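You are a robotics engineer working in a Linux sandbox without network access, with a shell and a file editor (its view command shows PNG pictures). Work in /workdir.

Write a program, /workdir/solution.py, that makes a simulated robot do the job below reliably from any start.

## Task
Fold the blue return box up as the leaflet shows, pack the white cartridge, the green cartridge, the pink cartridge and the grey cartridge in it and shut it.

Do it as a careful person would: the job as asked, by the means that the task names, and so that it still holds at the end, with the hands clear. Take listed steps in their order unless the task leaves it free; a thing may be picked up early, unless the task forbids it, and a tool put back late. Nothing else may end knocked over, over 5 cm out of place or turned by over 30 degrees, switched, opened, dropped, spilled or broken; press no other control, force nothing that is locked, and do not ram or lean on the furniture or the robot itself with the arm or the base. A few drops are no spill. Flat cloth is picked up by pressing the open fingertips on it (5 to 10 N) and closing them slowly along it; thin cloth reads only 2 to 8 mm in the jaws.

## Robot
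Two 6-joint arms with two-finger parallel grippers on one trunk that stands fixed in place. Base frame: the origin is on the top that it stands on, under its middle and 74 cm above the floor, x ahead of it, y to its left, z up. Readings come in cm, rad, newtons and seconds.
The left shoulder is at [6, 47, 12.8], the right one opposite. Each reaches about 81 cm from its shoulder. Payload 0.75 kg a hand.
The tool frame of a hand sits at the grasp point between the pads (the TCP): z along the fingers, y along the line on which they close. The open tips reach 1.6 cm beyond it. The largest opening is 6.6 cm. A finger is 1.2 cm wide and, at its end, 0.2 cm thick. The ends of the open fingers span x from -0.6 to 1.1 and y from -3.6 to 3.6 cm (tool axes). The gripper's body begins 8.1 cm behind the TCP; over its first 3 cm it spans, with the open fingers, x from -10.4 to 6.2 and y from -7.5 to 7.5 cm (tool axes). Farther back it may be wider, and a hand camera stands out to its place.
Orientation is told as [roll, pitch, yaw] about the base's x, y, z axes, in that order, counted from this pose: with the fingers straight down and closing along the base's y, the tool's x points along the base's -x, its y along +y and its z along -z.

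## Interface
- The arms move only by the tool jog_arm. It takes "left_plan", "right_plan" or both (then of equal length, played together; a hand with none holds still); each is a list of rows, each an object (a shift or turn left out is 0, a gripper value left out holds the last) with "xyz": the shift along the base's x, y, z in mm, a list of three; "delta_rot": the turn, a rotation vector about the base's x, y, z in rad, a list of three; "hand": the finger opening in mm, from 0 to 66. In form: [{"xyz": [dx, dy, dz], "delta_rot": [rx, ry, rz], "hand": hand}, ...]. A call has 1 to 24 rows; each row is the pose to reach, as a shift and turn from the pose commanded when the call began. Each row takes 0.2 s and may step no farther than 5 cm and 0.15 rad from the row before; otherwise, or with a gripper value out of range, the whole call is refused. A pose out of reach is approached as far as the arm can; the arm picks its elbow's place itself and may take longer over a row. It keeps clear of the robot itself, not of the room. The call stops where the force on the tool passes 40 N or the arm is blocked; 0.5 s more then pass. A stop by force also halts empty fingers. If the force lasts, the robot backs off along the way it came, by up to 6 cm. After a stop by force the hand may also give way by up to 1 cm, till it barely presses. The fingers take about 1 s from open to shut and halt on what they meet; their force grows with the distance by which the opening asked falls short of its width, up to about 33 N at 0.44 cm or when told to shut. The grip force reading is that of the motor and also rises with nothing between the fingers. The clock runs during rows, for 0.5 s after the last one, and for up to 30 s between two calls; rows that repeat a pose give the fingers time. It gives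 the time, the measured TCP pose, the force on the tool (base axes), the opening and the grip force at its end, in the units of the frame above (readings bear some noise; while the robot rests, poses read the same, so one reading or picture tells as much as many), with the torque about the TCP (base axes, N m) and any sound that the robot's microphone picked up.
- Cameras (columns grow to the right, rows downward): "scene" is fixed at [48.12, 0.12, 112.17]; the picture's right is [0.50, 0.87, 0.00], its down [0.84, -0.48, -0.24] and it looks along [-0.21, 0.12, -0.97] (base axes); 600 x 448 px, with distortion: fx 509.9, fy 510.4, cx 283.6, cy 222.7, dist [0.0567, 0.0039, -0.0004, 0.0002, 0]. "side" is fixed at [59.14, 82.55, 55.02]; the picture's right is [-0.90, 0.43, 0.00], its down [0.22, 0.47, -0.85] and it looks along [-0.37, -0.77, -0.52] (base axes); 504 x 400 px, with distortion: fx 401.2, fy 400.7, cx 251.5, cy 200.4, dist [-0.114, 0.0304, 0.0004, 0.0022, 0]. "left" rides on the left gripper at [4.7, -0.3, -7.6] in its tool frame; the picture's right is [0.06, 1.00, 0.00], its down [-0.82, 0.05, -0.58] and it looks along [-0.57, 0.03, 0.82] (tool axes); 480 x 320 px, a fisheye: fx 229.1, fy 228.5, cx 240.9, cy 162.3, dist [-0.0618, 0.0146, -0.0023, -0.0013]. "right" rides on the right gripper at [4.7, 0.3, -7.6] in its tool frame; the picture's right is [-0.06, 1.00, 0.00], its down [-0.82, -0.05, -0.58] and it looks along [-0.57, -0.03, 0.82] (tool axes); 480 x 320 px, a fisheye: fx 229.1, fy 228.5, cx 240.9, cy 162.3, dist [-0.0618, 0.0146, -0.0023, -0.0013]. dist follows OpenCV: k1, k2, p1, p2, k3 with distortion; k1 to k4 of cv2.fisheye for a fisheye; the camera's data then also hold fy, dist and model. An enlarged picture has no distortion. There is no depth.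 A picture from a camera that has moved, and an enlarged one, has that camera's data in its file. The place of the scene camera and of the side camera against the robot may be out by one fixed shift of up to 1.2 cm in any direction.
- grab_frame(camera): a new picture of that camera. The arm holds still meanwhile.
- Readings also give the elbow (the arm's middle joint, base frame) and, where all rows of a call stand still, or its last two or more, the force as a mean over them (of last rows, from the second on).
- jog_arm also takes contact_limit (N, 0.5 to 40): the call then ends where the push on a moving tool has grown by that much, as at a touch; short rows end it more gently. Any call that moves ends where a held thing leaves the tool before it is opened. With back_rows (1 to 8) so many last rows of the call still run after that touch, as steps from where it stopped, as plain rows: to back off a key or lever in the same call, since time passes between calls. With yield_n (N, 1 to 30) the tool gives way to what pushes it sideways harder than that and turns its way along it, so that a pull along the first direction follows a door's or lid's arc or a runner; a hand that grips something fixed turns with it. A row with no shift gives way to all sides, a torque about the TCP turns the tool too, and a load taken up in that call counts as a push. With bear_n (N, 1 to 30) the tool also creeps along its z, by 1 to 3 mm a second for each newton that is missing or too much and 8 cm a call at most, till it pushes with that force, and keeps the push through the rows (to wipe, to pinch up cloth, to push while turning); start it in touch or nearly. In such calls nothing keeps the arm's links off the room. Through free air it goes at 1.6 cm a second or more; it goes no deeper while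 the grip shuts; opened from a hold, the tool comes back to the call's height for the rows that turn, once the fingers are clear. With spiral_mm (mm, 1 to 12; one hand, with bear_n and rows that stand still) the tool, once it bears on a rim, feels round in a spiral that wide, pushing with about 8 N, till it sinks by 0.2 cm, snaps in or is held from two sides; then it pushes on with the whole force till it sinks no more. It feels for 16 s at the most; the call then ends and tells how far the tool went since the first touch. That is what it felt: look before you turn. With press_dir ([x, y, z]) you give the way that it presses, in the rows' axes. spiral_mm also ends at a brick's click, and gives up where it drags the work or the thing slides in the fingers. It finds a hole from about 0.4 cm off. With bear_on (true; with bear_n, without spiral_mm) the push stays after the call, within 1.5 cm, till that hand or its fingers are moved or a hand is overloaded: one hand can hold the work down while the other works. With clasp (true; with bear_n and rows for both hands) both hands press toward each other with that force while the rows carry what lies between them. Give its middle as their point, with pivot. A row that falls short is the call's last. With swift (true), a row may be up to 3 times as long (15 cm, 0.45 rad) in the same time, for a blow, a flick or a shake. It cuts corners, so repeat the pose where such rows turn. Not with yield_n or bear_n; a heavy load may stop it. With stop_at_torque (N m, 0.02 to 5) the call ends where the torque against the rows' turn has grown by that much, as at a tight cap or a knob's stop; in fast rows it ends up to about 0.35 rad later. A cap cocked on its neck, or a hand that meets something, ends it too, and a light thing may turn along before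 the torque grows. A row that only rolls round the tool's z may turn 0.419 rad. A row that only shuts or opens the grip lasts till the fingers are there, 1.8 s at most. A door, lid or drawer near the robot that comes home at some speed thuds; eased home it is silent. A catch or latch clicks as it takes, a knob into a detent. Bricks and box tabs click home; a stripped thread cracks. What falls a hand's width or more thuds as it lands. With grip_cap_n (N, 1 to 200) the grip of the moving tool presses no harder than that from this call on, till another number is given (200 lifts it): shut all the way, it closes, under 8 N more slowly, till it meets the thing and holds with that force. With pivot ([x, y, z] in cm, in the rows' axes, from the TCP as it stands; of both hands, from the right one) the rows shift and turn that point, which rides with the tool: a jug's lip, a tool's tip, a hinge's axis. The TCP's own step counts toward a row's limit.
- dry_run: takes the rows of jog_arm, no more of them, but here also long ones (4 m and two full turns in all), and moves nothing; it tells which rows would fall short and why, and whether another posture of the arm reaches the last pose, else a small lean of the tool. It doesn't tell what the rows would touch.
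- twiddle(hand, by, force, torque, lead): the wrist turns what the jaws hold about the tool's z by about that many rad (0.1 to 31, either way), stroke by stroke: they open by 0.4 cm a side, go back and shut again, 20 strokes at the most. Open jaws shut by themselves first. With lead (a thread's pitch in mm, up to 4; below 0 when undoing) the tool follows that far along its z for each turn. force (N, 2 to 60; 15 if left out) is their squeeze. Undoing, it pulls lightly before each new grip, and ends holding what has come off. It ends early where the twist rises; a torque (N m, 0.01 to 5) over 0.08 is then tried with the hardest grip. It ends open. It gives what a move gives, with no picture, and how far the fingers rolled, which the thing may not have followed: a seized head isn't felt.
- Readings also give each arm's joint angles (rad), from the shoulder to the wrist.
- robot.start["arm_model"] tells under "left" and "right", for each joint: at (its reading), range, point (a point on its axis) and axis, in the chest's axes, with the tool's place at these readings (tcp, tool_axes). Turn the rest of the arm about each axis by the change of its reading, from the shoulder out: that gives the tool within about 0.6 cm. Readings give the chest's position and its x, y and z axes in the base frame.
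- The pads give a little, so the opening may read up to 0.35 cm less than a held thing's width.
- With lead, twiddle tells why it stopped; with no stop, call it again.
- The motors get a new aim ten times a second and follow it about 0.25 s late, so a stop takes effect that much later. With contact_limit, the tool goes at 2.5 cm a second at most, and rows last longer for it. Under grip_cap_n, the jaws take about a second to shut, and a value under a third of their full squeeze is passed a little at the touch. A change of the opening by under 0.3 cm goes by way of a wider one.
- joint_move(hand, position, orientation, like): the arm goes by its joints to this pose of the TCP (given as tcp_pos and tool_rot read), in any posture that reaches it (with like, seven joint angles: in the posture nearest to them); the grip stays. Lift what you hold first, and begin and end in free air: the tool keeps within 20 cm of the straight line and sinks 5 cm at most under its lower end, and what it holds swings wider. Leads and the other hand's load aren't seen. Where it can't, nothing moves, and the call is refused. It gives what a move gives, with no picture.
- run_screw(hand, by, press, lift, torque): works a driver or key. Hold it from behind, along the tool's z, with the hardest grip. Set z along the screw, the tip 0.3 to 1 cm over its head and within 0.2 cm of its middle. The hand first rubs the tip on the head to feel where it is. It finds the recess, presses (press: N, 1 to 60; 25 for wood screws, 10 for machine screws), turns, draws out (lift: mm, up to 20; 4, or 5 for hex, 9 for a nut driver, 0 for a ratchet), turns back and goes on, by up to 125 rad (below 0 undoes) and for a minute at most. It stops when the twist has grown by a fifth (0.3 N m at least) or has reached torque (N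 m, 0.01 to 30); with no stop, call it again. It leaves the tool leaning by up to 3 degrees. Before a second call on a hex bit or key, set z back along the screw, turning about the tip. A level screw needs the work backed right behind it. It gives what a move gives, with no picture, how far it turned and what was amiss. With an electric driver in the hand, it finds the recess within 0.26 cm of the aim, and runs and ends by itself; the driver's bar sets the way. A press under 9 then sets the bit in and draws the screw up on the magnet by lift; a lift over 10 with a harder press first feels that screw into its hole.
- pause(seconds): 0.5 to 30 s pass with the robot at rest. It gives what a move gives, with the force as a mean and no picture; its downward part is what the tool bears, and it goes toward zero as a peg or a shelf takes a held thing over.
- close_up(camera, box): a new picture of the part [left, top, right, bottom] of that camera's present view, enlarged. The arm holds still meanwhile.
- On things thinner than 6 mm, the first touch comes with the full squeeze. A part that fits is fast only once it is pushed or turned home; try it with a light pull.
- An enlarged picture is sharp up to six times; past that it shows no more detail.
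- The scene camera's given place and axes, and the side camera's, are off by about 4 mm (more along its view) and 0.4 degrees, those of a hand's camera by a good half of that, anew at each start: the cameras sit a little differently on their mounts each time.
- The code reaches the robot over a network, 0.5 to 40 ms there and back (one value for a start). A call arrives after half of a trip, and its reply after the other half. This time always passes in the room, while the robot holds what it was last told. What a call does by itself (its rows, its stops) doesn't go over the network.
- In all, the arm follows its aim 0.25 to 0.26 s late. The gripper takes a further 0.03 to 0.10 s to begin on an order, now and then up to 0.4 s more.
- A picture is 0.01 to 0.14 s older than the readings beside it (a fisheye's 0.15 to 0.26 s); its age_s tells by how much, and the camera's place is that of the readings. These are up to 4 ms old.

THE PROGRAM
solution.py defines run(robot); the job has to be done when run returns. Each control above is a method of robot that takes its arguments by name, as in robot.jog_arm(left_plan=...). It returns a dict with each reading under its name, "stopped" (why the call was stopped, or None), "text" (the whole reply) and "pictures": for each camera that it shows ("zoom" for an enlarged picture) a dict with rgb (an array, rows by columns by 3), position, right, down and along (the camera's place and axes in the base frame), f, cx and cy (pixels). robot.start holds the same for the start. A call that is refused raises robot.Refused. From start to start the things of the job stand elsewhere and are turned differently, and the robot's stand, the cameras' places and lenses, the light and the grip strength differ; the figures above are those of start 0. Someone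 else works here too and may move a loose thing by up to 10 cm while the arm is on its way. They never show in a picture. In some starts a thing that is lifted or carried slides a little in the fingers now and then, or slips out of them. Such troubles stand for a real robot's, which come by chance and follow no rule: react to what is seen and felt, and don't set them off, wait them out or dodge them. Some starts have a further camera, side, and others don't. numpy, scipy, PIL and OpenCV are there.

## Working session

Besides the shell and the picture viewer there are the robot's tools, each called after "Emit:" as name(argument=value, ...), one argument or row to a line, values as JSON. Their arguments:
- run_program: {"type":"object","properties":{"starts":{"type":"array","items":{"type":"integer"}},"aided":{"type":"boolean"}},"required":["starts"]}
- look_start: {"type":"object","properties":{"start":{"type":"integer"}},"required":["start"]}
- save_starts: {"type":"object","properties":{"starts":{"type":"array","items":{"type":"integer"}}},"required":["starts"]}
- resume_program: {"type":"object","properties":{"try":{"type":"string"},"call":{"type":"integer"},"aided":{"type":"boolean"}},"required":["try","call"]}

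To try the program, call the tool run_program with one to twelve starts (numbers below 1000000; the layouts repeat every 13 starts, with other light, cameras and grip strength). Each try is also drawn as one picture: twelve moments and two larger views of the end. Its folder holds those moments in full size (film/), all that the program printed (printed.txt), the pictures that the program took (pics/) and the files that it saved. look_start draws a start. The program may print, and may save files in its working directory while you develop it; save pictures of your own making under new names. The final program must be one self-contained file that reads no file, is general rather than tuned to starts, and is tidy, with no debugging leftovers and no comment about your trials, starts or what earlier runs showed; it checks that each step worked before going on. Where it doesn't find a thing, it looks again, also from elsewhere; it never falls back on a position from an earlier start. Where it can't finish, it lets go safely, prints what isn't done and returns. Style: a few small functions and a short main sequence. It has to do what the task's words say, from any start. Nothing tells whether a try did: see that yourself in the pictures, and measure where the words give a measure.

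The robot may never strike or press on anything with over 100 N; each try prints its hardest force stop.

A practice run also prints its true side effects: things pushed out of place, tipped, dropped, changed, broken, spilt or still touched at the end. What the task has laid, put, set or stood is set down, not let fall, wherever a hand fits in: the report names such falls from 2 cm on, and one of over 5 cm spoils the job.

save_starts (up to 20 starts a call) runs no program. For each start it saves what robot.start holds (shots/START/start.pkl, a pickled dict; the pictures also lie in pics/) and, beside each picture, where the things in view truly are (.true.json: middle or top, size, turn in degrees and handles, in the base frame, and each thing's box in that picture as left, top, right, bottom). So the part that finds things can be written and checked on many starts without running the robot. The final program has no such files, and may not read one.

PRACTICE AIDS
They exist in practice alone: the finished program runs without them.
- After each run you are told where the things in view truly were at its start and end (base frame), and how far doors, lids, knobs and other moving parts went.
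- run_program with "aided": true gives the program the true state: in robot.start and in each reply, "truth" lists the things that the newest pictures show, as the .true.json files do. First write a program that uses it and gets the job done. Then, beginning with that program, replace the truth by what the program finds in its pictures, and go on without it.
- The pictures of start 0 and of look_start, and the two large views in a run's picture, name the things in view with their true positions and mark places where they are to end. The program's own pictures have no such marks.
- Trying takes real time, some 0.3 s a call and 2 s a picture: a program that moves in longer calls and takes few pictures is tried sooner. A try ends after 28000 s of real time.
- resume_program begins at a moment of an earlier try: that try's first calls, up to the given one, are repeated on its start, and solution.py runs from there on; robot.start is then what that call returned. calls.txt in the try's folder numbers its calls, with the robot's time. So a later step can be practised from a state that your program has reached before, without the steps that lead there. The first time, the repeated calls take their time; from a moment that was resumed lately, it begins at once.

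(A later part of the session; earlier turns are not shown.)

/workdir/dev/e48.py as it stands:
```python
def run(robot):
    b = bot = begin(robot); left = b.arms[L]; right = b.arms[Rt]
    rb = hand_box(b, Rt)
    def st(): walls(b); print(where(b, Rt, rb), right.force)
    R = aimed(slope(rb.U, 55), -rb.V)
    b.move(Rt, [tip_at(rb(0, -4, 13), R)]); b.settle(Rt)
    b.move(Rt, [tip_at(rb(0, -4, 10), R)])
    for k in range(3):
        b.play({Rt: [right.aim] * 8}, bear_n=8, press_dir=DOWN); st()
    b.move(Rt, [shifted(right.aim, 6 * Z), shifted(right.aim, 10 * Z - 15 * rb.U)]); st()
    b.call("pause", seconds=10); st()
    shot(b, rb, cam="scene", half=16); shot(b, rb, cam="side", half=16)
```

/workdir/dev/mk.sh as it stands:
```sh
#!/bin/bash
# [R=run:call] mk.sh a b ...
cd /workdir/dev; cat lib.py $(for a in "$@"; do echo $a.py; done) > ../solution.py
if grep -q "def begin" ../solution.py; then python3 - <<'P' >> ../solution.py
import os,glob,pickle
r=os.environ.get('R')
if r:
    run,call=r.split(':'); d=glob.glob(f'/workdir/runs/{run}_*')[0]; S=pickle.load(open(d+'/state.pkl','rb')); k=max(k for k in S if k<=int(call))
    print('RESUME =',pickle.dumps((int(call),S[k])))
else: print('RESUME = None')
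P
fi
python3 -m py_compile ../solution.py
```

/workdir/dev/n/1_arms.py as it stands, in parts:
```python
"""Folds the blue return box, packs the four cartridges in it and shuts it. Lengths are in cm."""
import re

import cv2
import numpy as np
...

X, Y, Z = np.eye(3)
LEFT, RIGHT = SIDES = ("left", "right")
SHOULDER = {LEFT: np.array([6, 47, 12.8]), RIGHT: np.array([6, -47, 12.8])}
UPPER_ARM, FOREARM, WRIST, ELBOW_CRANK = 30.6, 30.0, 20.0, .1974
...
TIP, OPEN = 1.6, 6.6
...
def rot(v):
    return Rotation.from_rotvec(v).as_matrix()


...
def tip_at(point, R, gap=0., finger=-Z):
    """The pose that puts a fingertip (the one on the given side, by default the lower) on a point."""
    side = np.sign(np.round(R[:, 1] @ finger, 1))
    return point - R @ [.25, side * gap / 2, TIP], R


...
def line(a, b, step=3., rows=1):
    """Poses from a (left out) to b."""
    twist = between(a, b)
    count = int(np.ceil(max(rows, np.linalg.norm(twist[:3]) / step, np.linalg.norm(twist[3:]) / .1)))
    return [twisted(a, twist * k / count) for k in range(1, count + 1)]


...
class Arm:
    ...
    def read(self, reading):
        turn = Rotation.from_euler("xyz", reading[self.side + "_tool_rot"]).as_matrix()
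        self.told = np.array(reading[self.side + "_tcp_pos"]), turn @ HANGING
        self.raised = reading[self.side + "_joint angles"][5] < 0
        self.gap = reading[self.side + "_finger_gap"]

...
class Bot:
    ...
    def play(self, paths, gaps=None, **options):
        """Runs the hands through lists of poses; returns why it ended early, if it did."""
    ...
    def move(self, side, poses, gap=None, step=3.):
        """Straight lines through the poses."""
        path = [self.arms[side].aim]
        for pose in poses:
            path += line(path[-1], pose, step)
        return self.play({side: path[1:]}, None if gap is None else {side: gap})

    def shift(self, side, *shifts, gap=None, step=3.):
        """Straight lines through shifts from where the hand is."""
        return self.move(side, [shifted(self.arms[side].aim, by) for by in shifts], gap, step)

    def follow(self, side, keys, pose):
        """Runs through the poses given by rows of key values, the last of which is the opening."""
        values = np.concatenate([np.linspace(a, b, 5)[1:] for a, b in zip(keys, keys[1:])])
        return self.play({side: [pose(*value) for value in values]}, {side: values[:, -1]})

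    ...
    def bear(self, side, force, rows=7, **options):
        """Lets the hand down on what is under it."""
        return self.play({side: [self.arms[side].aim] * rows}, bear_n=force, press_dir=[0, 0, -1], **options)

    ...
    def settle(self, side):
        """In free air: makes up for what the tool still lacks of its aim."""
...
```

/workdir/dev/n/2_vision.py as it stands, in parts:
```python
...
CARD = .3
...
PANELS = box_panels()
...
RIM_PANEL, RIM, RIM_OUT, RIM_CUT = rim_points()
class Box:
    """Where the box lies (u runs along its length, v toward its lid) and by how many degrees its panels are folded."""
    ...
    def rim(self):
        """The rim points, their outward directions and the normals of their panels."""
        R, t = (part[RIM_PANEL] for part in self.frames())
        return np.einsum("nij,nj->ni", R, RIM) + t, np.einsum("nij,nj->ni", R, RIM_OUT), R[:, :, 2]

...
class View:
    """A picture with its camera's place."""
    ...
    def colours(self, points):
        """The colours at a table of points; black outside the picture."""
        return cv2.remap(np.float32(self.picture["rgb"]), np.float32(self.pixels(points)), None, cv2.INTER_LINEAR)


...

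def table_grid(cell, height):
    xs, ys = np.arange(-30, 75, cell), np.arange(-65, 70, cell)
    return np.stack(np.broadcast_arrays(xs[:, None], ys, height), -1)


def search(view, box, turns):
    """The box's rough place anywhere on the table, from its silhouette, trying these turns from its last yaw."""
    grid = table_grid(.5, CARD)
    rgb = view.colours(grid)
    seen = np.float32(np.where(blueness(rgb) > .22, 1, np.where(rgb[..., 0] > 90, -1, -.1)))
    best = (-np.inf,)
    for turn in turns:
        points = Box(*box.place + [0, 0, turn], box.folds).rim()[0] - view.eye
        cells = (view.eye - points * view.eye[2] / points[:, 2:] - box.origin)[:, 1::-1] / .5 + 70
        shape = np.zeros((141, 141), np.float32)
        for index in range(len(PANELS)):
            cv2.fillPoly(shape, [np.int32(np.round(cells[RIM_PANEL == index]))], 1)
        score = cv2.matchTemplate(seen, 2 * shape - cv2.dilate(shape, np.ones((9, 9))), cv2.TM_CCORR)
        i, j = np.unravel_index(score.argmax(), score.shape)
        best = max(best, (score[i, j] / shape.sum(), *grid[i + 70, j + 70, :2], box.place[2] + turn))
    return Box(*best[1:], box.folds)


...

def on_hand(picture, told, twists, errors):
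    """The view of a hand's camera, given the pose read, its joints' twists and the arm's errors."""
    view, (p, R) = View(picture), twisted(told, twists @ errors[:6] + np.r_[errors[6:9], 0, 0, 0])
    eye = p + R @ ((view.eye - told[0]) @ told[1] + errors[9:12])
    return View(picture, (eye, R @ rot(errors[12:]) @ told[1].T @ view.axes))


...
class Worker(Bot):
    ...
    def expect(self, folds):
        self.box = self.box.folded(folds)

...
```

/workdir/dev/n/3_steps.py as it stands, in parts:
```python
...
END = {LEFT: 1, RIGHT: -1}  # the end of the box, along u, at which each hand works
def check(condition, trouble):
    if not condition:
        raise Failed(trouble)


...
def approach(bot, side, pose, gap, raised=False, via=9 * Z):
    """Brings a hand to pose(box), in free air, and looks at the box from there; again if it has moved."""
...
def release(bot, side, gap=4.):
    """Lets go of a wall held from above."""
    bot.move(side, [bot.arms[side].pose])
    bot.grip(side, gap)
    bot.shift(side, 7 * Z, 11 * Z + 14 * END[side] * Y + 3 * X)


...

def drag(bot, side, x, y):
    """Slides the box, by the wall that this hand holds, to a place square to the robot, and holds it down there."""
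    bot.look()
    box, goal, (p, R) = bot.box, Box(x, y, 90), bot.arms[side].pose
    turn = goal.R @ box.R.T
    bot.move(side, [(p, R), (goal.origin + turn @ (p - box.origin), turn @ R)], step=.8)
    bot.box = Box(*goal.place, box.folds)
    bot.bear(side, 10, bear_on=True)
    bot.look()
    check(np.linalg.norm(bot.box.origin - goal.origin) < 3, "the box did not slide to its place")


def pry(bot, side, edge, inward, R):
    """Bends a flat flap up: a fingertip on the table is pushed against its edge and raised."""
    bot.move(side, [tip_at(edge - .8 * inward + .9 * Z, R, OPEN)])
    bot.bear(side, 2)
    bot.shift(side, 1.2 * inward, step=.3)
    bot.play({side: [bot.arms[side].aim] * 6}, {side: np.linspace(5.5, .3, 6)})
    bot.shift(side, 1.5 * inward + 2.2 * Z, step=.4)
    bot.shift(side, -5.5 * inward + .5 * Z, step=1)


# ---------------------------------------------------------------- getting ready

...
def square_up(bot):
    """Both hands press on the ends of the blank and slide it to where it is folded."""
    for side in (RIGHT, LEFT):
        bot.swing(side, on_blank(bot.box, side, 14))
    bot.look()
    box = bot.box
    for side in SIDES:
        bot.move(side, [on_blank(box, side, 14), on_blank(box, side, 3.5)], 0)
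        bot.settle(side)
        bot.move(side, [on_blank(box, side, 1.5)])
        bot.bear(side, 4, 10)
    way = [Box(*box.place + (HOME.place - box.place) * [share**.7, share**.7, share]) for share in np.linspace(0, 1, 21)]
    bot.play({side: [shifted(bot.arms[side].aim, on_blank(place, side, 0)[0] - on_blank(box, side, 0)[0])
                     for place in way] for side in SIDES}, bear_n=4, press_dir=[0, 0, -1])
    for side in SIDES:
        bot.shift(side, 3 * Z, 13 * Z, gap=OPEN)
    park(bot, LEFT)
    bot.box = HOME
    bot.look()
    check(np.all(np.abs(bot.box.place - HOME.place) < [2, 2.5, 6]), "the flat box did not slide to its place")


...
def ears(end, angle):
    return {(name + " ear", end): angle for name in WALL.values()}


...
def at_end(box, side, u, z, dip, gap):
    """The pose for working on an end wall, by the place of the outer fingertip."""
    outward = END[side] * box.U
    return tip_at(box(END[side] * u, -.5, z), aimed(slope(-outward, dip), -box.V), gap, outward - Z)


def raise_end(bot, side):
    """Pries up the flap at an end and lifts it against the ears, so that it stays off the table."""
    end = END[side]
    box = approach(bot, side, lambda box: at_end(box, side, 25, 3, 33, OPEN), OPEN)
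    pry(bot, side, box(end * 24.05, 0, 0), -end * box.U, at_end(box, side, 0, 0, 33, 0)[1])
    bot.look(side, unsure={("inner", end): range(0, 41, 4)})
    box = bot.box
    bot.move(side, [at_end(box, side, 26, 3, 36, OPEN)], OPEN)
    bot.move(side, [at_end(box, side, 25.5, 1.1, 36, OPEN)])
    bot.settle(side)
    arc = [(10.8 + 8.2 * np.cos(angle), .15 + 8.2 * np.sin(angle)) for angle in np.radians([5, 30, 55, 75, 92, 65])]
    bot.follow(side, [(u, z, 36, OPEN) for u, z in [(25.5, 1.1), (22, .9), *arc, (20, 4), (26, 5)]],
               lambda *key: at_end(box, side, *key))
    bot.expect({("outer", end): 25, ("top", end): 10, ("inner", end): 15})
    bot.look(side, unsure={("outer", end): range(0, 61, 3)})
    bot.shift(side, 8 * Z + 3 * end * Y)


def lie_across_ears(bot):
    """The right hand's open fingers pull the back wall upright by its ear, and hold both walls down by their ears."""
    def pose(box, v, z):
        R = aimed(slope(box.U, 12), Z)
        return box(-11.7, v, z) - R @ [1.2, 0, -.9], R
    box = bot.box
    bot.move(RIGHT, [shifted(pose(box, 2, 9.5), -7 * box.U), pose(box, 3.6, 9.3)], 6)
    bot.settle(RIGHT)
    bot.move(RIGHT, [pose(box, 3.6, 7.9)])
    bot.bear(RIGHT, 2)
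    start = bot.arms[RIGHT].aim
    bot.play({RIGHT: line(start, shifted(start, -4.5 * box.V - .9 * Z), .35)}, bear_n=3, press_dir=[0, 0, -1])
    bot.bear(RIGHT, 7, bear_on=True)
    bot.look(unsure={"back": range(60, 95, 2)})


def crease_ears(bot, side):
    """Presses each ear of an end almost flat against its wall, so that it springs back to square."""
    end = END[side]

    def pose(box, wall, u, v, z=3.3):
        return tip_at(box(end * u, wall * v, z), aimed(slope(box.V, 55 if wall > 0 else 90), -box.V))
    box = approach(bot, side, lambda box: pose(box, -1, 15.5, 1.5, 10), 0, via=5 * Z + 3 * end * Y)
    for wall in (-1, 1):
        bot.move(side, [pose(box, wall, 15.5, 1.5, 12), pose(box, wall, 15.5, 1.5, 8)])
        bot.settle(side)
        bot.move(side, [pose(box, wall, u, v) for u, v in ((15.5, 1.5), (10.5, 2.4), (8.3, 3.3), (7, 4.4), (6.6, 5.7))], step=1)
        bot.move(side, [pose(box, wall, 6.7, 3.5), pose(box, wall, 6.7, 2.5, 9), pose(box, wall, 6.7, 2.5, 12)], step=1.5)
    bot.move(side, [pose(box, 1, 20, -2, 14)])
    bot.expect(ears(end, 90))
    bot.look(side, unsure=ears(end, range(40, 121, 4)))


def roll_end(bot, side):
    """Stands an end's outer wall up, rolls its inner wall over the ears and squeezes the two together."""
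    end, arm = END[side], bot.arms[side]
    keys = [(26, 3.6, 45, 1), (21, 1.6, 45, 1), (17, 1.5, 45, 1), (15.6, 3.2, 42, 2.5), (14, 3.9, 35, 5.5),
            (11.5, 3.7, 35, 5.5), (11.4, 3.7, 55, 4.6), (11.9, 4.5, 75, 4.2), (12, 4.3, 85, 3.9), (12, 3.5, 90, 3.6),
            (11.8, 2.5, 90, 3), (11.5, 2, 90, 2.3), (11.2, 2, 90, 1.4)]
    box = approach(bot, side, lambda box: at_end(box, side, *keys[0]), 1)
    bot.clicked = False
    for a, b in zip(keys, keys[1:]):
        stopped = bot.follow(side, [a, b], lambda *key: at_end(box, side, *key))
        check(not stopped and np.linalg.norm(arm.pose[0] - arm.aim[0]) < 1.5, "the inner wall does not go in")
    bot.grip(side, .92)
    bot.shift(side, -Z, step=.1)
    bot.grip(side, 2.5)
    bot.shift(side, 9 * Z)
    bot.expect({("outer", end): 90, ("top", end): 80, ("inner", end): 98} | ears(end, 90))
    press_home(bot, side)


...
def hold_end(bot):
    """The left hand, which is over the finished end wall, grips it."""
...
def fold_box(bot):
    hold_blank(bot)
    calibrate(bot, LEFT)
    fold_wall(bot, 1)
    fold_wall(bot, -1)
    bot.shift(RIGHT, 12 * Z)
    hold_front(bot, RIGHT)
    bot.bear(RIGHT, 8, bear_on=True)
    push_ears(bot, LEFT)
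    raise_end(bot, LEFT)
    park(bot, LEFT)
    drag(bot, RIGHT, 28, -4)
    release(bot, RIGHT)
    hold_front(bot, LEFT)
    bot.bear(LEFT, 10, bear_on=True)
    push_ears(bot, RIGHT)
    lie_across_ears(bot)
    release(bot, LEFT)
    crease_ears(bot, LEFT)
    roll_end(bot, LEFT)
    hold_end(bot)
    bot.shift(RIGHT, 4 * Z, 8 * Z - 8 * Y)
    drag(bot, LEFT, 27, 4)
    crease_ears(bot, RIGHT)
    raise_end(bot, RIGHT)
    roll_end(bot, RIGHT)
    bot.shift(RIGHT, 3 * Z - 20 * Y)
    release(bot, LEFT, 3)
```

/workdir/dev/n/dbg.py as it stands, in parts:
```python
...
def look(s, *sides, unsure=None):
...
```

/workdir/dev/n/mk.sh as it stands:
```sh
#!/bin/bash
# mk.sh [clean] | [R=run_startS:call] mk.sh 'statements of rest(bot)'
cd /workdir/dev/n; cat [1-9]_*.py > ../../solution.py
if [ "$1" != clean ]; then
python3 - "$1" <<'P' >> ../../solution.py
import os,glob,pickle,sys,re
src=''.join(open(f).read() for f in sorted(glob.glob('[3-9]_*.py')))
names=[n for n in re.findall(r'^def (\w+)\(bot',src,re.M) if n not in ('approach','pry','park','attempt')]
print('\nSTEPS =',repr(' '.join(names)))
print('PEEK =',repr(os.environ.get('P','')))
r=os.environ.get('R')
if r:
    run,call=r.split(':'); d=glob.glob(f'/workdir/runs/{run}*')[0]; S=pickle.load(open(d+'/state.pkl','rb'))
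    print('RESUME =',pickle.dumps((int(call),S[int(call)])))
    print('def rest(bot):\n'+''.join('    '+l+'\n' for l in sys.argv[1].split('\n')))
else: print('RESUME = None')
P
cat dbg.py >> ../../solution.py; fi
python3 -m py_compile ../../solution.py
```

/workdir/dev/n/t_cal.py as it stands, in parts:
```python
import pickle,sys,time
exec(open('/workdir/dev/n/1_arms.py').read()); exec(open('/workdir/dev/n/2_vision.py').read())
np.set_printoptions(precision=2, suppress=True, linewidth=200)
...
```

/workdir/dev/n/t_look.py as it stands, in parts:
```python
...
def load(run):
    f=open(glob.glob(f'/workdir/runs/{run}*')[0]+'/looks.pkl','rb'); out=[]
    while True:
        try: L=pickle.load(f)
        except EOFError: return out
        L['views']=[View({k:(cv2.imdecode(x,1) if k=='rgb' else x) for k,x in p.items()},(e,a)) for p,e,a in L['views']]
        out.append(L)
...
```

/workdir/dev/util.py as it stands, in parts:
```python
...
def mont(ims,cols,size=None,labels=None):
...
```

```bash
cd /workdir
python3 - <<'E'
p='dev/n/3_steps.py'; s=open(p).read()
s=s.replace("(6.6, 5.7))]","(6.6, 5.3))]")
a=s.index('def raise_end('); b=s.index('def lie_across_ears')
s=s[:a]+'''def pry_end(bot, side):
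    """Bends the edge of the flat flap at an end up from the table."""
    end = END[side]
    box = approach(bot, side, lambda box: at_end(box, side, 25, 3, 33, OPEN), OPEN)
    pry(bot, side, box(end * 24.05, 0, 0), -end * box.U, at_end(box, side, 0, 0, 33, 0)[1])
    bot.look(side, unsure={("inner", end): range(0, 41, 4)})
    check(bot.box.folds["inner", end] > 8, "the end flap's edge has not come up")


def lift_end(bot, side):
    """Lifts the flap at an end against the ears, between the open jaws, so that it springs back only halfway."""
    end, outer = END[side], ("outer", END[side])
    box = approach(bot, side, lambda box: at_end(box, side, 27, 4, 40, OPEN), OPEN, via=3 * Z)
    entry = np.clip(box.rim()[0][RIM_PANEL == list(PANELS).index(("inner", end)), 2].max() - 1.3, 1, 3.2)
    bot.move(side, [at_end(box, side, 25.5, entry, 40, OPEN)])
    bot.settle(side)
    arc = [(10.8 + 8.2 * np.cos(angle), .15 + 8.2 * np.sin(angle), 36) for angle in np.radians([30, 55, 75, 92, 65])]
    keys = [(25.5, entry, 40), (22, min(entry, 1.6), 40), (19, 1, 40), *arc, (20, 4, 36), (27, 5, 36)]
    bot.follow(side, [(*key, OPEN) for key in keys], lambda *key: at_end(box, side, *key))
    bot.look(side, unsure={outer: range(0, 61, 3)})
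    bot.shift(side, 8 * Z + 3 * end * Y)
    check(bot.box.folds[outer] > 28, "the end flap does not stay up")


'''+s[b:]
a=s.index("    keys = [(26, 3.6, 45, 1)"); b=s.index("    box = approach(bot, side, lambda box: at_end(box, side, *keys[0]), 1)")
s=s[:a]+'''    keys = [(26, 4.2, 35, 1), (20, 3.8, 35, 1.2), (17.9, 3.8, 35, 4.3), (14, 3.9, 35, 5.5), (11.5, 3.7, 35, 5.5),
            (11.4, 3.7, 55, 4.6), (11.9, 4.5, 75, 4.2), (12, 4.3, 85, 3.9), (12, 3.5, 90, 3.6), (11.8, 2.5, 90, 3),
            (11.5, 2, 90, 2.3), (11.2, 2, 90, 1.4)]
'''+s[b:]
s=s.replace("    raise_end(bot, LEFT)\n","    pry_end(bot, LEFT)\n    lift_end(bot, LEFT)\n").replace("    raise_end(bot, RIGHT)\n","    pry_end(bot, RIGHT)\n    lift_end(bot, RIGHT)\n")
s=s.replace("    crease_ears(bot, LEFT)\n","    crease_ears(bot, LEFT)\n    lift_end(bot, LEFT)\n")
s=s.replace("bot.look(side, unsure=ears(end, range(40, 121, 4)))","bot.look(side, unsure=ears(end, range(40, 121, 4)) | {(\"outer\", end): range(0, 46, 3)})")
open(p,'w').write(s)
E
cat > /tmp/rest.txt <<'E'
bot.expect({("inner", 1): 14, ("top", 1): 0, ("front ear", -1): 72})
crease_ears(bot, LEFT)
lift_end(bot, LEFT)
roll_end(bot, LEFT)
hold_end(bot)
bot.shift(RIGHT, 4 * Z, 8 * Z - 8 * Y)
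drag(bot, LEFT, 27, 4)
crease_ears(bot, RIGHT)
pry_end(bot, RIGHT)
lift_end(bot, RIGHT)
roll_end(bot, RIGHT)
bot.shift(RIGHT, 3 * Z - 20 * Y)
release(bot, LEFT, 3)
bot.look()
E
P="lift roll" R=066_start0:240 dev/n/mk.sh "$(cat /tmp/rest.txt)"
```

```text
(no output)
```

Emit:
resume_program(
  try="066_start0",
  call=240,
  aided=true,
)

```text
start 0: the program ran to its end; ended at 517 s after 153 calls; force stops 1, the hardest at 40 N; side effects: filter box right side is still touched; filter box right inner is still touched; filter box left inner is still touched; picture: runs/069_start0/film.png
truly, at the start (base frame, cm): blue return box middle [26.3, -10.1, 0.2], turned 69.0 degrees; white cartridge middle [33.4, 44.7, 1.5], turned 168.0 degrees; blue return box inside top [26.0, -9.9, 0.3], turned 69.0 degrees; green cartridge middle [31.7, 38.2, 1.5], turned 162.0 degrees; pink cartridge middle [30.0, 31.8, 1.5], turned 168.0 degrees; grey cartridge middle [28.3, 25.3, 1.5], turned 162.0 degrees; blue return box left front ear middle [30.5, -26.1, 0.2], turned to -0.0 degrees (shut 90.0, open 0.0); small filter tray middle [30.8, 35.0, 0.6], turned 165.0 degrees; blue return box left inner wall middle [18.9, -29.6, 0.2], turned to 0.0 degrees (shut 90.0, open 0.0); blue return box left wall top middle [20.1, -26.4, 0.2], turned to 0.0 degrees (shut 90.0, open 0.0); blue return box left outer wall middle [21.3, -23.2, 0.2], turned to 0.0 degrees (shut 90.0, open 0.0); blue return box front wall middle [35.5, -13.6, 0.2], turned to 0.0 degrees (shut 90.0, open 0.0); blue return box left back ear middle [12.5, -19.2, 0.2], turned to 0.0 degrees (shut 90.0, open 0.0); blue return box right inner wall middle [33.8, 9.5, 0.2], turned to 0.0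 degrees (shut 90.0, open 0.0)
truly, at the end (base frame, cm): blue return box middle [27.2, 0.5, 1.8], turned 91.0 degrees; white cartridge middle [33.4, 44.7, 1.5], turned 168.0 degrees; blue return box inside top [26.8, 0.5, 2.0], turned 91.0 degrees; green cartridge middle [31.7, 38.2, 1.5], turned 162.0 degrees; pink cartridge middle [30.0, 31.8, 1.5], turned 168.0 degrees; grey cartridge middle [28.3, 25.3, 1.5], turned 162.0 degrees; blue return box right wall top middle [26.9, 11.9, 6.4], turned to 92.0 degrees (shut 90.0, open 0.0); blue return box right inner wall middle [26.9, 11.1, 3.4], turned to 88.5 degrees (shut 90.0, open 0.0); blue return box right outer wall middle [26.9, 11.7, 3.3], turned to 89.6 degrees (shut 90.0, open 0.0); blue return box left inner wall middle [27.7, -19.9, 6.2], turned to 5.1 degrees (shut 90.0, open 0.0); blue return box right front ear middle [30.9, 11.5, 3.4], turned to 89.6 degrees (shut 90.0, open 0.0); blue return box right back ear middle [23.3, 11.3, 3.1], turned to 89.6 degrees (shut 90.0, open 0.0); blue return box left wall top middle [27.6, -16.7, 4.9], turned to 4.8 degrees (shut 90.0, open 0.0); blue return box left outer wall middle [27.5, -13.3, 4.2], turned to 3.0 degrees (shut 90.0, open 0.0); blue return box right lid wing middle [20.4, 14.3, 12.8], turned to 0.5 degrees (shut 90.0, open 0.0); blue return box front wall middle [34.1, 1.2, 4.9], turned to 85.0 degrees (shut 90.0, open 0.0)
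truly, parts that move: blue return box left front ear turns from 90 (shut) to 0 (open) degrees: -0 at the start, -0 to 172 on the way, 89.1 at the end; blue return box left inner wall turns from 90 (shut) to 0 (open) degrees: 0 at the start, 0 to 10.7 on the way, 5.1 at the end; blue return box left wall top turns from 90 (shut) to 0 (open) degrees: 0 at the start, -0.2 to 9.7 on the way, 4.8 at the end; blue return box left outer wall turns from 90 (shut) to 0 (open) degrees: 0 at the start, 0 to 13.4 on the way, 3 at the end; blue return box front wall turns from 90 (shut) to 0 (open) degrees: 0 at the start, 0 to 88.8 on the way, 85 at the end; blue return box left back ear turns from 90 (shut) to 0 (open) degrees: 0 at the start, 0 to 172 on the way, 87.4 at the end; blue return box right inner wall turns from 90 (shut) to 0 (open) degrees: 0 at the start, 0 to 102.4 on the way, 88.5 at the end; blue return box left lid wing turns from 90 (shut) to 0 (open) degrees: 1.1 at the start, 0.9 to 1.1 on the way, 0.9 at the end
FAILED 393 pry_end['right'] the end flap's edge has not come up
```

```bash
cd /workdir; cat runs/069_start0/log.txt
```

```text
241 >> crease_ears['left'] t 339
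243    look  [28.9 -3.8 86.9] err [ 0.   0.  -0.1] be+=97 B=91/91 L=0 T=1 fe+=0 F=91/88 i+=14/14 o+=9 t+=0 be-=74/74 fe-=72/72 
251    look l [28.9 -3.8 87. ] err [ 0.  0. -0.] be+=97/74 B=91 L=0 T=1 fe+=0/77 F=91 i+=14/14 o+=9 t+=0/0 be-=74/75 fe-=72/72 
265    lag [-0.2 -0.2  1.6] l tip [ 6.4  2.2 13.6] F [-17.  21.  -5.] gap 0.0
269    look l [29.1 -3.7 86. ] err [ 0.  0. -0.] be+=87 B=91/90 L=0 T=1 fe+=88 F=91/87 i+=14/14 o+=15 t+=0 be-=74/73 fe-=72/70 
269 >> lift_end['left'] t 374
271    look  [29.2 -3.7 85.9] err [ 0.   0.  -0.1] be+=87 B=91/91 L=0 T=1 fe+=88 F=91/87 i+=14/14 o+=15 t+=0/0 be-=74/73 fe-=72/70 
277    look l [29.2 -3.7 86. ] err [ 0.  0. -0.] be+=87 B=91/91 L=0 T=1 fe+=88 F=91/87 i+=14/14 o+=15 t+=0/0 be-=74/73 fe-=72/70 
282      peek [-0. -0.  0.]  l tip [24.9 -0.8  7.3] F [10. -5. -4.] gap 6.6 fe-=70 be-=72 F=87 B=91 i+=14
285    look l [29.2 -3.7 85.8] err [ 0.1  0.  -0.2] be+=87 B=91/91 L=0 T=1 fe+=88 F=91/87 i+=14/14 o+=39 t+=0/0 be-=74/72 fe-=72/70 
287      peek [-0.1 -0.   0.2]  l tip [28.  -0.3 15.3] F [-2. -1. -8.] gap 6.6 
287 >> roll_end['left'] t 396
289    look  [29.2 -3.7 85.9] err [ 0.   0.  -0.1] be+=87 B=91/91 L=0/-0 T=1 fe+=88 F=91/87 i+=14/14 o+=39 t+=0 be-=74/72 fe-=72/70 
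291      peek [-0.  -0.   0.1]  l tip [25.7 -0.3  4.7] F [ 2. -1.  4.] gap 1.04 
298    look l [29.2 -3.7 85.9] err [ 0.1 -0.1 -0.1] be+=87 B=91/91 L=0 T=1 fe+=88 F=91/87 i+=14/14 o+=39 t+=0/0 be-=74/72 fe-=72/70 
300      peek [-0.1  0.1  0.1]  l tip [19.6 -0.4  4.5] F [-4.  5.  3.] gap 1.21 fe+=89 be+=89 o+=37
302      peek [-0.1  0.1  0.1]  l tip [16.8 -0.3  5.4] F [-2.  2. -6.] gap 4.32 o+=57
304      peek [-0.1  0.1  0.1]  l tip [12.7 -0.4  6.1] F [-7.  9.  3.] gap 5.48 o+=89
306      peek [ 0.  -0.1  0.1]  l tip [10.4 -0.6  5.9] F [-7. 14.  5.] gap 5.48 fe+=93 i+=31 be+=94 t+=34 o+=90
308      peek [ 0.  -0.1  0.1]  l tip [ 9.5 -0.5  5.2] F [-8.  8.  3.] gap 4.62 fe+=91 i+=35 be+=92 t+=66
310      peek [ 0.  -0.1  0.1]  l tip [ 9.8 -0.5  5.1] F [-8. 11.  2.] gap 4.2 fe+=89 be+=90 t+=85 o+=88
312      peek [ 0.  -0.1  0.1]  l tip [ 9.9 -0.5  4.5] F [-7. 12.  0.] gap 3.99 t+=98
314      peek [ 0.  -0.1  0.1]  l tip [10.1 -0.5  3.5] F [-9. 12.  2.] gap 3.64 i+=51
316      peek [ 0.  -0.   0.1]  l tip [10.3 -0.3  2.4] F [ 2. -8.  6.] gap 3.03 i+=63
318      peek [0.  0.4 0.1]  l tip [10.3 -0.3  2. ] F [-0. -2. 10.] gap 2.41 fe-=61 be-=67
320      peek [0.1 0.4 0.1]  l tip [10.7 -0.4  2.1] F [  5. -11.   3.] gap 1.48 i+=102 t+=71 o+=90
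321   ! stopped in row 2 (left hand): the held thing left the tool; the commanded pose is now the measured one
322   ! heard: click, click
323      peek [ 0.3  0.2 -0.9]  l tip [10.7 -0.7  2.2] F [-1.  3.  2.] gap 1.09 fe-=66 i+=99 t+=80
323    grip 0.92 l tip [10.7 -0.7  2.2] F [-1.  3.  2.] gap 1.09
325      peek [ 0.3  0.2 -0.9]  l tip [10.8 -0.8  1.8] F [-1.  2.  7.] gap 1.04 
327      peek [ 0.3  0.2 -0.9]  l tip [10.8 -0.8  1.8] F [ 3. -5.  0.] gap 2.54 
327    grip 2.5 l tip [10.8 -0.8  1.8] F [ 3. -5.  0.] gap 2.54
329      peek [ 0.3  0.2 -0.9]  l tip [10.3 -0.8 10.2] F [-2.  2. -6.] gap 2.54 
329 >> press_home['left'] t 430
330    lag [-0.2 -0.5  1.6] l tip [10.2 -1.6 11.6] F [-9. 14. -5.] gap 3.04
331    lag [ 0.1  0.1 -1. ] l tip [10.6 -0.9  9. ] F [-1.  3.  2.] gap 3.04
336    bear 8 l tip [10.4 -1.   6.8] F [ 0. -0. 11.] gap 3.05
337 >> hold_end[] t 442
340    look l [29.1 -3.8 87.7] err [ 0.1 -0.1 -0.3] be+=90 B=91 L=0 T=1 fe+=90/90 F=91 i+=98/90 o+=90/90 t+=80/89 be-=74/72 fe-=72/66 
343    lag [0.2 0.2 1.1] l tip [10.6 -0.1  3.9] F [ 2. -4.  5.] gap 3.05
344    grip 0.0 l tip [10.7 -0.1  3.7] F [-0.  3.  8.] gap 0.84
345    lag [ 0.  -0.3 -1. ] r tip [-16.7  -0.8  13.8] F [ 9.  2. -5.] gap 6.06
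345 >> drag['left', 27, 4] t 454
346    look  [29.1 -3.8 87.5] err [ 0.  -0.1 -0.5] be+=90/90 B=91/91 L=0 T=1 fe+=90/90 F=91/88 i+=98/91 o+=90/90 t+=80/90 be-=74 fe-=72/65 
347    lag [ 0.3 -0.1  1. ] l tip [18.7  2.9  4.7] F [  7. -12.  -2.] gap 0.83
348    bear 10 l tip [10.8 -0.4  3.7] F [ 1. -0. 17.] gap 0.84
349    look  [27.2  3.8 89.3] err [-0.  -0.1 -0.7] tilt 2 be+=90/90 B=91/91 L=0/-0 T=1 fe+=90/90 F=91/88 i+=98/91 o+=90/90 t+=80/90 be-=74 fe-=72 
349 >> crease_ears['right'] t 459
351    look  [27.2  4.3 89.4] err [-0.   0.3 -0.6] tilt 2 be+=90/90 B=91/91 L=0 T=1 fe+=90/90 F=91/88 i+=98/91 o+=90/90 t+=80/90 be-=74 fe-=72/65 
357    look r [27.2  3.8 89.4] err [ 0.  -0.1 -0.6] tilt 2 be+=90/90 B=91 L=0 T=1 fe+=90/90 F=91 i+=98/91 o+=90/90 t+=80/90 be-=74/65 fe-=72/65 
374    look r [26.9  4.4 90.1] err [-0.4  0.4  0.1] tilt 2 be+=90/90 B=91/91 L=0 T=1 fe+=90/90 F=91/85 i+=98/91 o+=90/90 t+=80/90 be-=90 fe-=88 o-=-0 
374 >> pry_end['right'] t 493
376    look  [26.9  3.9 90.9] err [-0.4 -0.1  0.9] tilt 2 be+=90/90 B=91/91 L=0 T=1 fe+=90/90 F=91/85 i+=98/91 o+=90/90 t+=80/90 be-=90 fe-=88 o-=-0 
383    look r [27.   3.9 91.1] err [-0.3  0.   1.1] tilt 2 be+=90/90 B=91 L=0 T=1 fe+=90/90 F=91/85 i+=98/91 o+=90/90 t+=80/90 be-=90 fe-=88 o-=-0/0 
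385    bear 2 r tip [-23.    0.2   3.1] F [2. 2. 5.] gap 6.57
388   ! stopped in row 6 (right hand): the held thing left the tool; the commanded pose is now the measured one
389   ! stopped in row 1 (right hand): the held thing left the tool; the commanded pose is now the measured one
390   ! stopped in row 6 (right hand): the force on the tool passed its limit at 40 N (the readings are from after the stop); the commanded pose is now the measured one
390    lag [2.  0.5 0.9] r tip [-24.2   0.6   6.7] F [-3. -1. -0.] gap 0.43
393    look r [25.9  0.7 91.4] err [-0.6 -0.6  0.4] tilt 9 be+=90/90 B=91 L=0 T=1 fe+=90/90 F=91/85 i+=98/88 o+=90/90 t+=80/92 be-=90 fe-=88 o-=-0/3 i-=-1/5 t-=/5
393 FAILED pry_end the end flap's edge has not come up
```

```bash
cd /workdir
python3 - <<'E'
p='dev/n/3_steps.py'; s=open(p).read()
a=s.index('def drag('); b=s.index('# ---------------------------------------------------------------- getting ready')
s=s[:a]+'''def drag(bot, side, x, y):
    """Slides the box, by the wall that this hand holds, to a place square to the robot."""
    bot.look()
    box, goal, (p, R) = bot.box, Box(x, y, 90), bot.arms[side].pose
    turn = goal.R @ box.R.T
    bot.move(side, [(p, R)])
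    bot.play({side: line((p, R), (goal.origin + turn @ (p - box.origin), turn @ R), .8, 6)}, bear_n=2, press_dir=DOWN)
    bot.box = Box(*goal.place, box.folds)
    bot.look()
    check(np.linalg.norm(bot.box.origin - goal.origin) < 3, "the box did not slide to its place")


def pry(bot, side, edge, inward, R):
    """Bends a flat flap up: a fingertip on the table is pushed against its edge and raised."""
    bot.move(side, [tip_at(edge - .8 * inward + .9 * Z, R, OPEN)])
    bot.bear(side, 2)
    bot.shift(side, 1.2 * inward, step=.3)
    bot.play({side: [bot.arms[side].aim] * 6}, {side: np.linspace(5.5, 1.2, 6)})
    bot.shift(side, 1.3 * inward + 2.6 * Z, step=.4)
    bot.shift(side, -5.5 * inward + 1.2 * Z, gap=4, step=1)


'''+s[b:]
s=s.replace("press_dir=[0, 0, -1]","press_dir=DOWN")
open(p,'w').write(s)
p='dev/n/1_arms.py'; s=open(p).read()
s=s.replace("press_dir=[0, 0, -1]","press_dir=DOWN").replace("X, Y, Z = np.eye(3)\n","X, Y, Z = np.eye(3)\nDOWN = [0, 0, -1]\n")
open(p,'w').write(s)
E
cat > /tmp/c.py <<'E'
import sys,json; exec(open('/workdir/dev/n/t_look.py').read().split("if __name__")[0])
import pickle
ims=[]
for k in range(13):
    s=pickle.load(open(f'/workdir/shots/{k}/start.pkl','rb')); v=View(s['pictures']['scene'])
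    xs,ys=np.arange(-8,50,.15),np.arange(12,56,.15)
    g=np.stack(np.broadcast_arrays(xs[:,None],ys,2.5),-1)
    ims.append(np.uint8(v.colours(g))[...,::-1])
cv2.imwrite('/workdir/view/a.png',mont(ims,7,250,[str(k) for k in range(13)]))
L=[l for l in load('069_start0') if l['n']==340][0]
ims=[]
for v in L['views']:
    xs,ys=np.arange(22,40,.03),np.arange(20,40,.03)
    ims.append(np.uint8(v.colours(np.stack(np.broadcast_arrays(xs[:,None],ys,2.55),-1)))[...,::-1])
L=[l for l in load('069_start0') if l['n']==269][0]
for v in L['views']: ims.append(np.uint8(v.colours(np.stack(np.broadcast_arrays(xs[:,None],ys,2.55),-1)))[...,::-1])
L=[l for l in load('069_start0') if l['n']==383][0]
for v in L['views'][1:]: ims.append(np.uint8(v.colours(np.stack(np.broadcast_arrays(xs[:,None],ys,2.55),-1)))[...,::-1])
cv2.imwrite('/workdir/view/b.png',mont(ims,3,560,['']*len(ims)))
E
python3 /tmp/c.py
```

```text
(no output)
```

View /workdir/view/a.png

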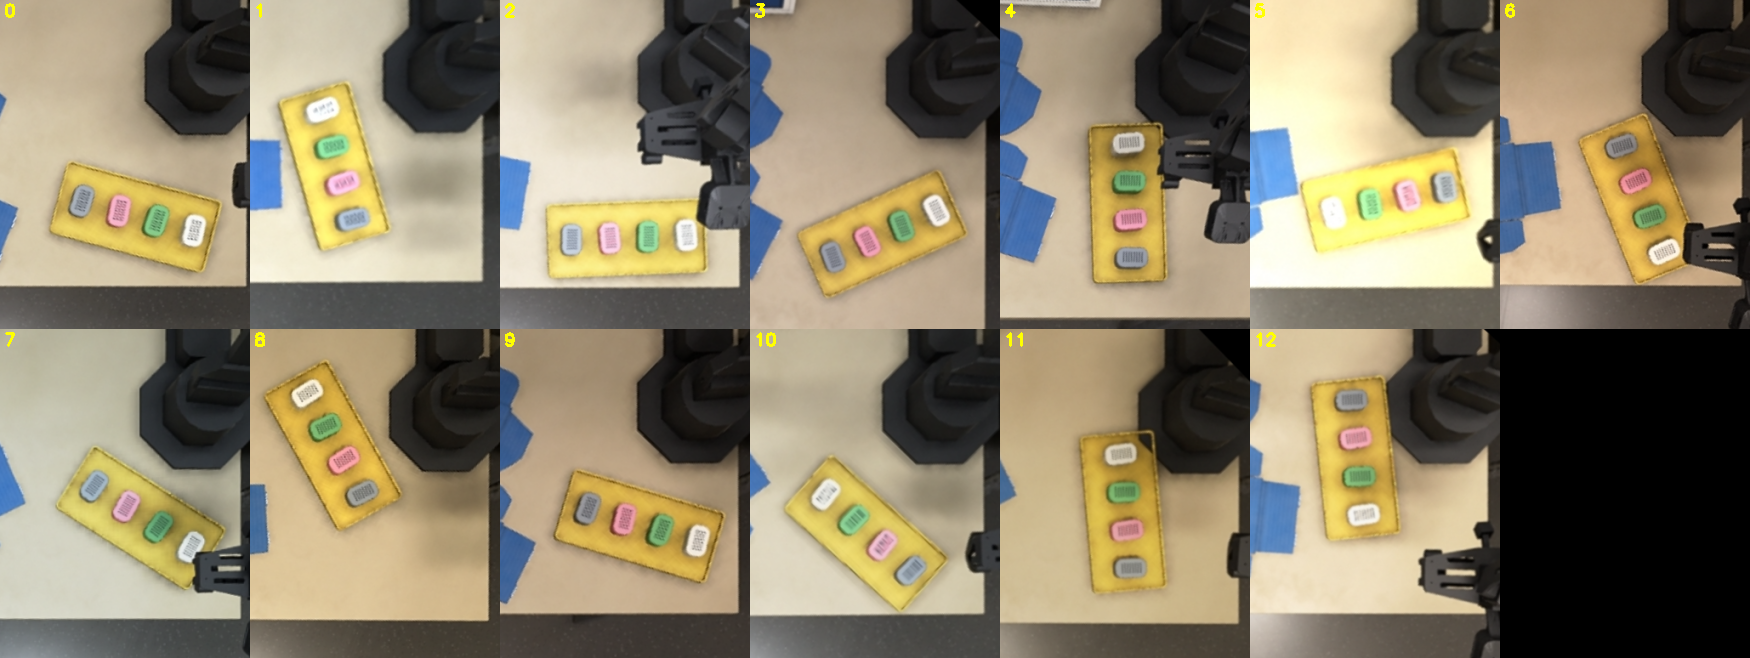

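View /workdir/view/b.png

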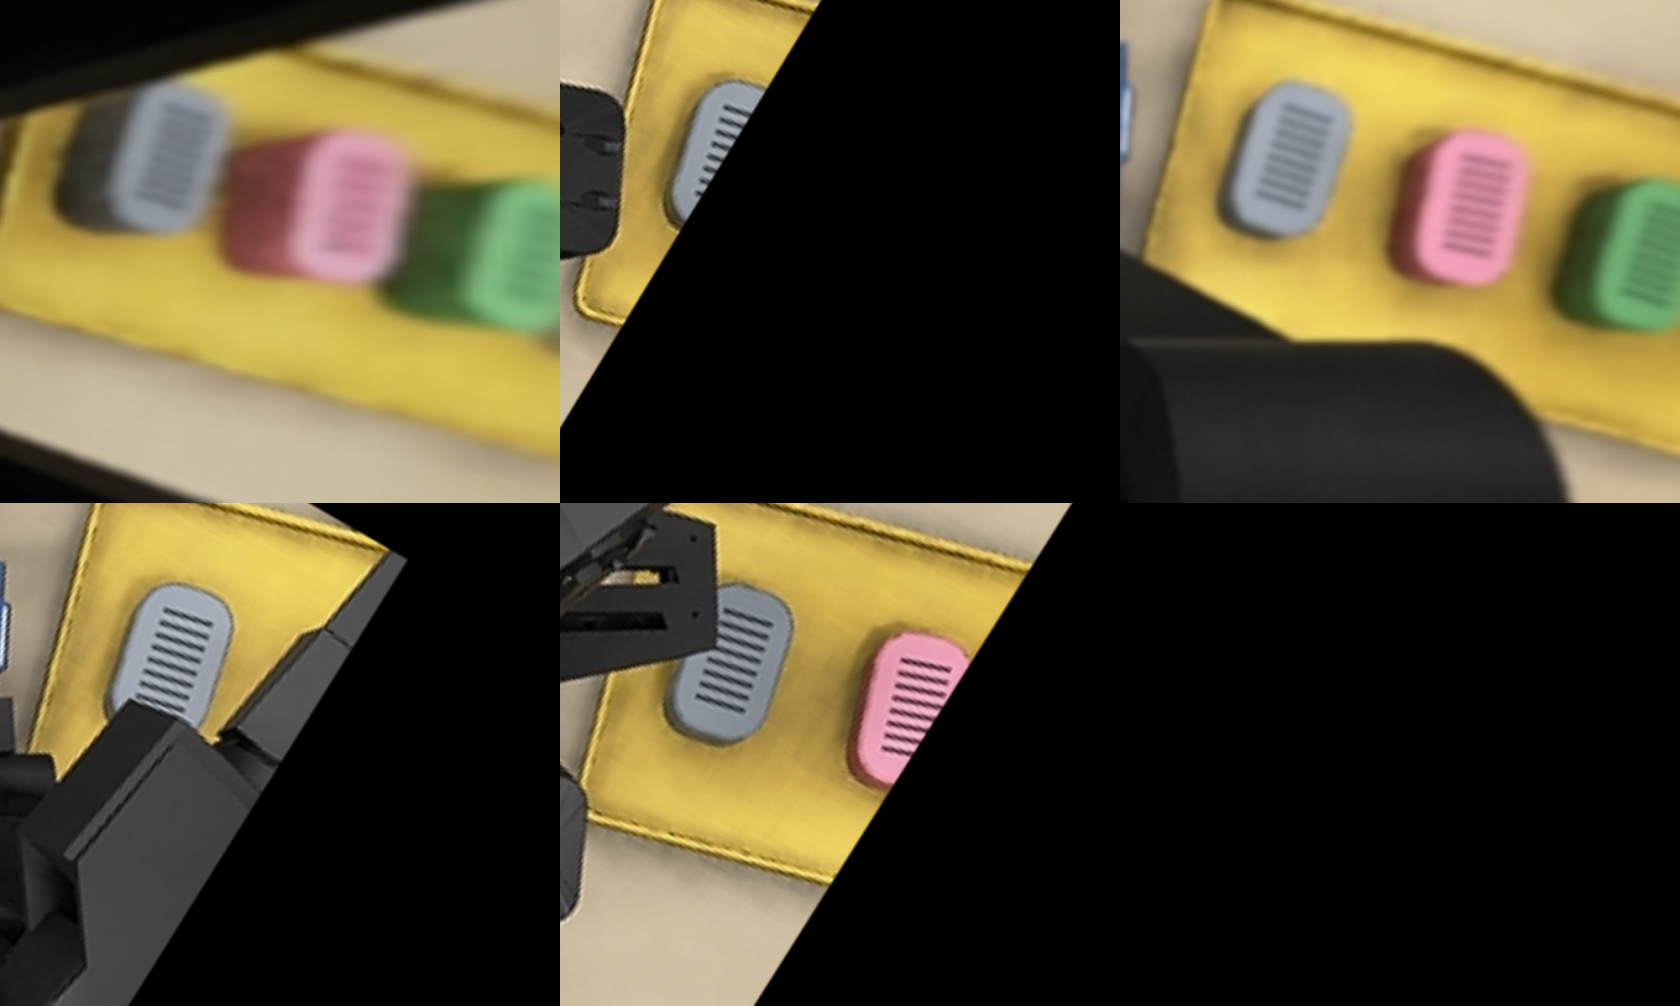

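```bash
cd /workdir; python3 - <<'E'
p='dev/n/2_vision.py'; s=open(p).read()
s=s.replace('''def table_grid(cell, height):
    xs, ys = np.arange(-30, 75, cell), np.arange(-65, 70, cell)
    return np.stack(np.broadcast_arrays(xs[:, None], ys, height), -1)
''','''def level_grid(middle, half, cell, height):
    """A table of points on a level square."""
    steps = np.arange(-half, half, cell)
    return np.stack(np.broadcast_arrays(middle[0] + steps[:, None], middle[1] + steps, height), -1)
''').replace("grid = table_grid(.5, CARD)","grid = level_grid((25, 0), 60, .5, CARD)")
s=s.replace('''def on_hand(''','''CELL, CARTRIDGE_TOP = .08, 2.5
Cartridge = namedtuple("Cartridge", "top along colour score")


def grille(degrees):
    """A cartridge's top with its nine dark slits, and the part of that picture that it fills."""
    along, across, _ = np.moveaxis(level_grid((0, 0), 30.5 * CELL, CELL, 0) @ rot(Z * np.radians(degrees)), -1, 0)
    slits = (np.abs(along) < PITCH * 4.5) * (np.abs(across) < WIDE) * (1 + np.cos(2 * np.pi * along / PITCH))
    return np.float32(-slits), np.float32((np.abs(along) / 2.3)**4 + (np.abs(across) / 1.4)**4 < 1)


def find_cartridges(view, middle, half):
    """The cartridges that lie within a square of the table."""
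    grid = level_grid(middle, half + 2.5, CELL, CARTRIDGE_TOP)
    rgb = view.colours(grid)
    grey, turns, scores = rgb.mean(2) - 128, np.arange(0, 180, 6), []
    for pattern, mask in map(grille, turns):
        pattern = mask * (pattern - pattern[mask > 0].mean())
        match, total, squares = (cv2.matchTemplate(image, part, cv2.TM_CCORR)
                                 for image, part in ((grey, pattern), (grey, mask), (grey**2, mask)))
        scores.append(match / np.linalg.norm(pattern) / np.sqrt(squares - total**2 / mask.sum() + 16 * mask.sum()))
    scores, found = np.array(scores), []
    best = scores.max(0)
    while best.max() > .55:
        i, j = np.unravel_index(best.argmax(), best.shape)
        weights = np.maximum(scores[:, i, j] - .7 * best[i, j], 0)
        turn = np.angle(weights @ np.exp(2j * np.radians(turns))) / 2
        found.append(Cartridge(grid[i + 30, j + 30], rot(Z * turn)[:, 0],
                               np.percentile(rgb[i + 16:i + 45, j + 16:j + 45], 70, (0, 1)), best[i, j]))
        cv2.circle(best, (int(j), int(i)), int(2.8 / CELL), 0, -1)
    return found


def on_hand(''').replace("CELL, CARTRIDGE_TOP = .08, 2.5","CELL, CARTRIDGE_TOP, PITCH, WIDE = .08, 2.5, .39, .85")
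open(p,'w').write(s)
p='dev/n/1_arms.py'; s=open(p).read()
s=s.replace("import re\n","import re\nfrom collections import namedtuple\n")
open(p,'w').write(s)
E
cat > /tmp/c.py <<'E'
import sys,json,time; exec(open('/workdir/dev/n/t_look.py').read().split("if __name__")[0])
Ls=load('069_start0'); L5=load('066_start5')
V=[[l for l in Ls if l['n']==n][0]['views'][k] for n,k in ((269,0),(383,1),(340,0),(277,0))]+[[l for l in L5 if l['n']==274][0]['views'][0]]
for PITCH,WIDE in ((.38,.85),(.39,.85),(.4,.85),(.41,.85),(.42,.85),(.4,.8),(.4,.9)):
    t=time.time(); print(PITCH,WIDE,[[round(float(c.score),2) for c in find_cartridges(v,(30,33),13)] for v in V],time.time()-t)
PITCH,WIDE=.4,.85
for v in V: print([(c.top[:2].round(1),round(np.degrees(np.arctan2(c.along[1],c.along[0]))),c.colour.round()) for c in find_cartridges(v,(30,33),13)])
E
python3 /tmp/c.py
```

```text
0.38 0.85 [[0.63, 0.61, 0.61, 0.61], [], [0.6, 0.59], [], [0.6, 0.58, 0.58]] 1.0090019702911377
0.39 0.85 [[0.65, 0.63, 0.62, 0.62], [], [0.61, 0.59], [], [0.62, 0.6, 0.6]] 0.8630778789520264
0.4 0.85 [[0.64, 0.62, 0.62, 0.61], [], [0.61, 0.58], [], [0.61, 0.59, 0.58]] 0.8656117916107178
0.41 0.85 [[0.61, 0.6, 0.6, 0.58], [], [0.6, 0.57], [], [0.56, 0.55, 0.55]] 1.1207220554351807
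0.42 0.85 [[0.6, 0.58, 0.57, 0.57], [], [0.57, 0.55], [], [0.58, 0.57, 0.56]] 1.1028518676757812
0.4 0.8 [[0.64, 0.62, 0.62, 0.61], [], [0.61, 0.59], [], [0.61, 0.59, 0.58]] 1.2706711292266846
0.4 0.9 [[0.64, 0.62, 0.61, 0.6], [], [0.6, 0.56], [], [0.6, 0.58, 0.58]] 1.095513105392456
[(array([29.3, 32.8]), -12, array([212., 139., 159.], dtype=float32)), (array([27.5, 26.2]), -17, array([141., 147., 156.], dtype=float32)), (array([31.1, 39.3]), -17, array([ 97., 151., 100.], dtype=float32)), (array([32.7, 45.7]), -11, array([214., 210., 202.], dtype=float32))]
[]
[(array([27.5, 26.3]), -18, array([125., 131., 138.], dtype=float32)), (array([37.3, 43.5]), -15, array([170., 148.,  72.], dtype=float32))]
[]
[(array([29.5, 26.8]), 16, array([246., 240., 232.], dtype=float32)), (array([26.4, 40. ]), 15, array([235., 161., 174.], dtype=float32)), (array([27.9, 33.4]), 11, array([128., 188., 122.], dtype=float32))]
```

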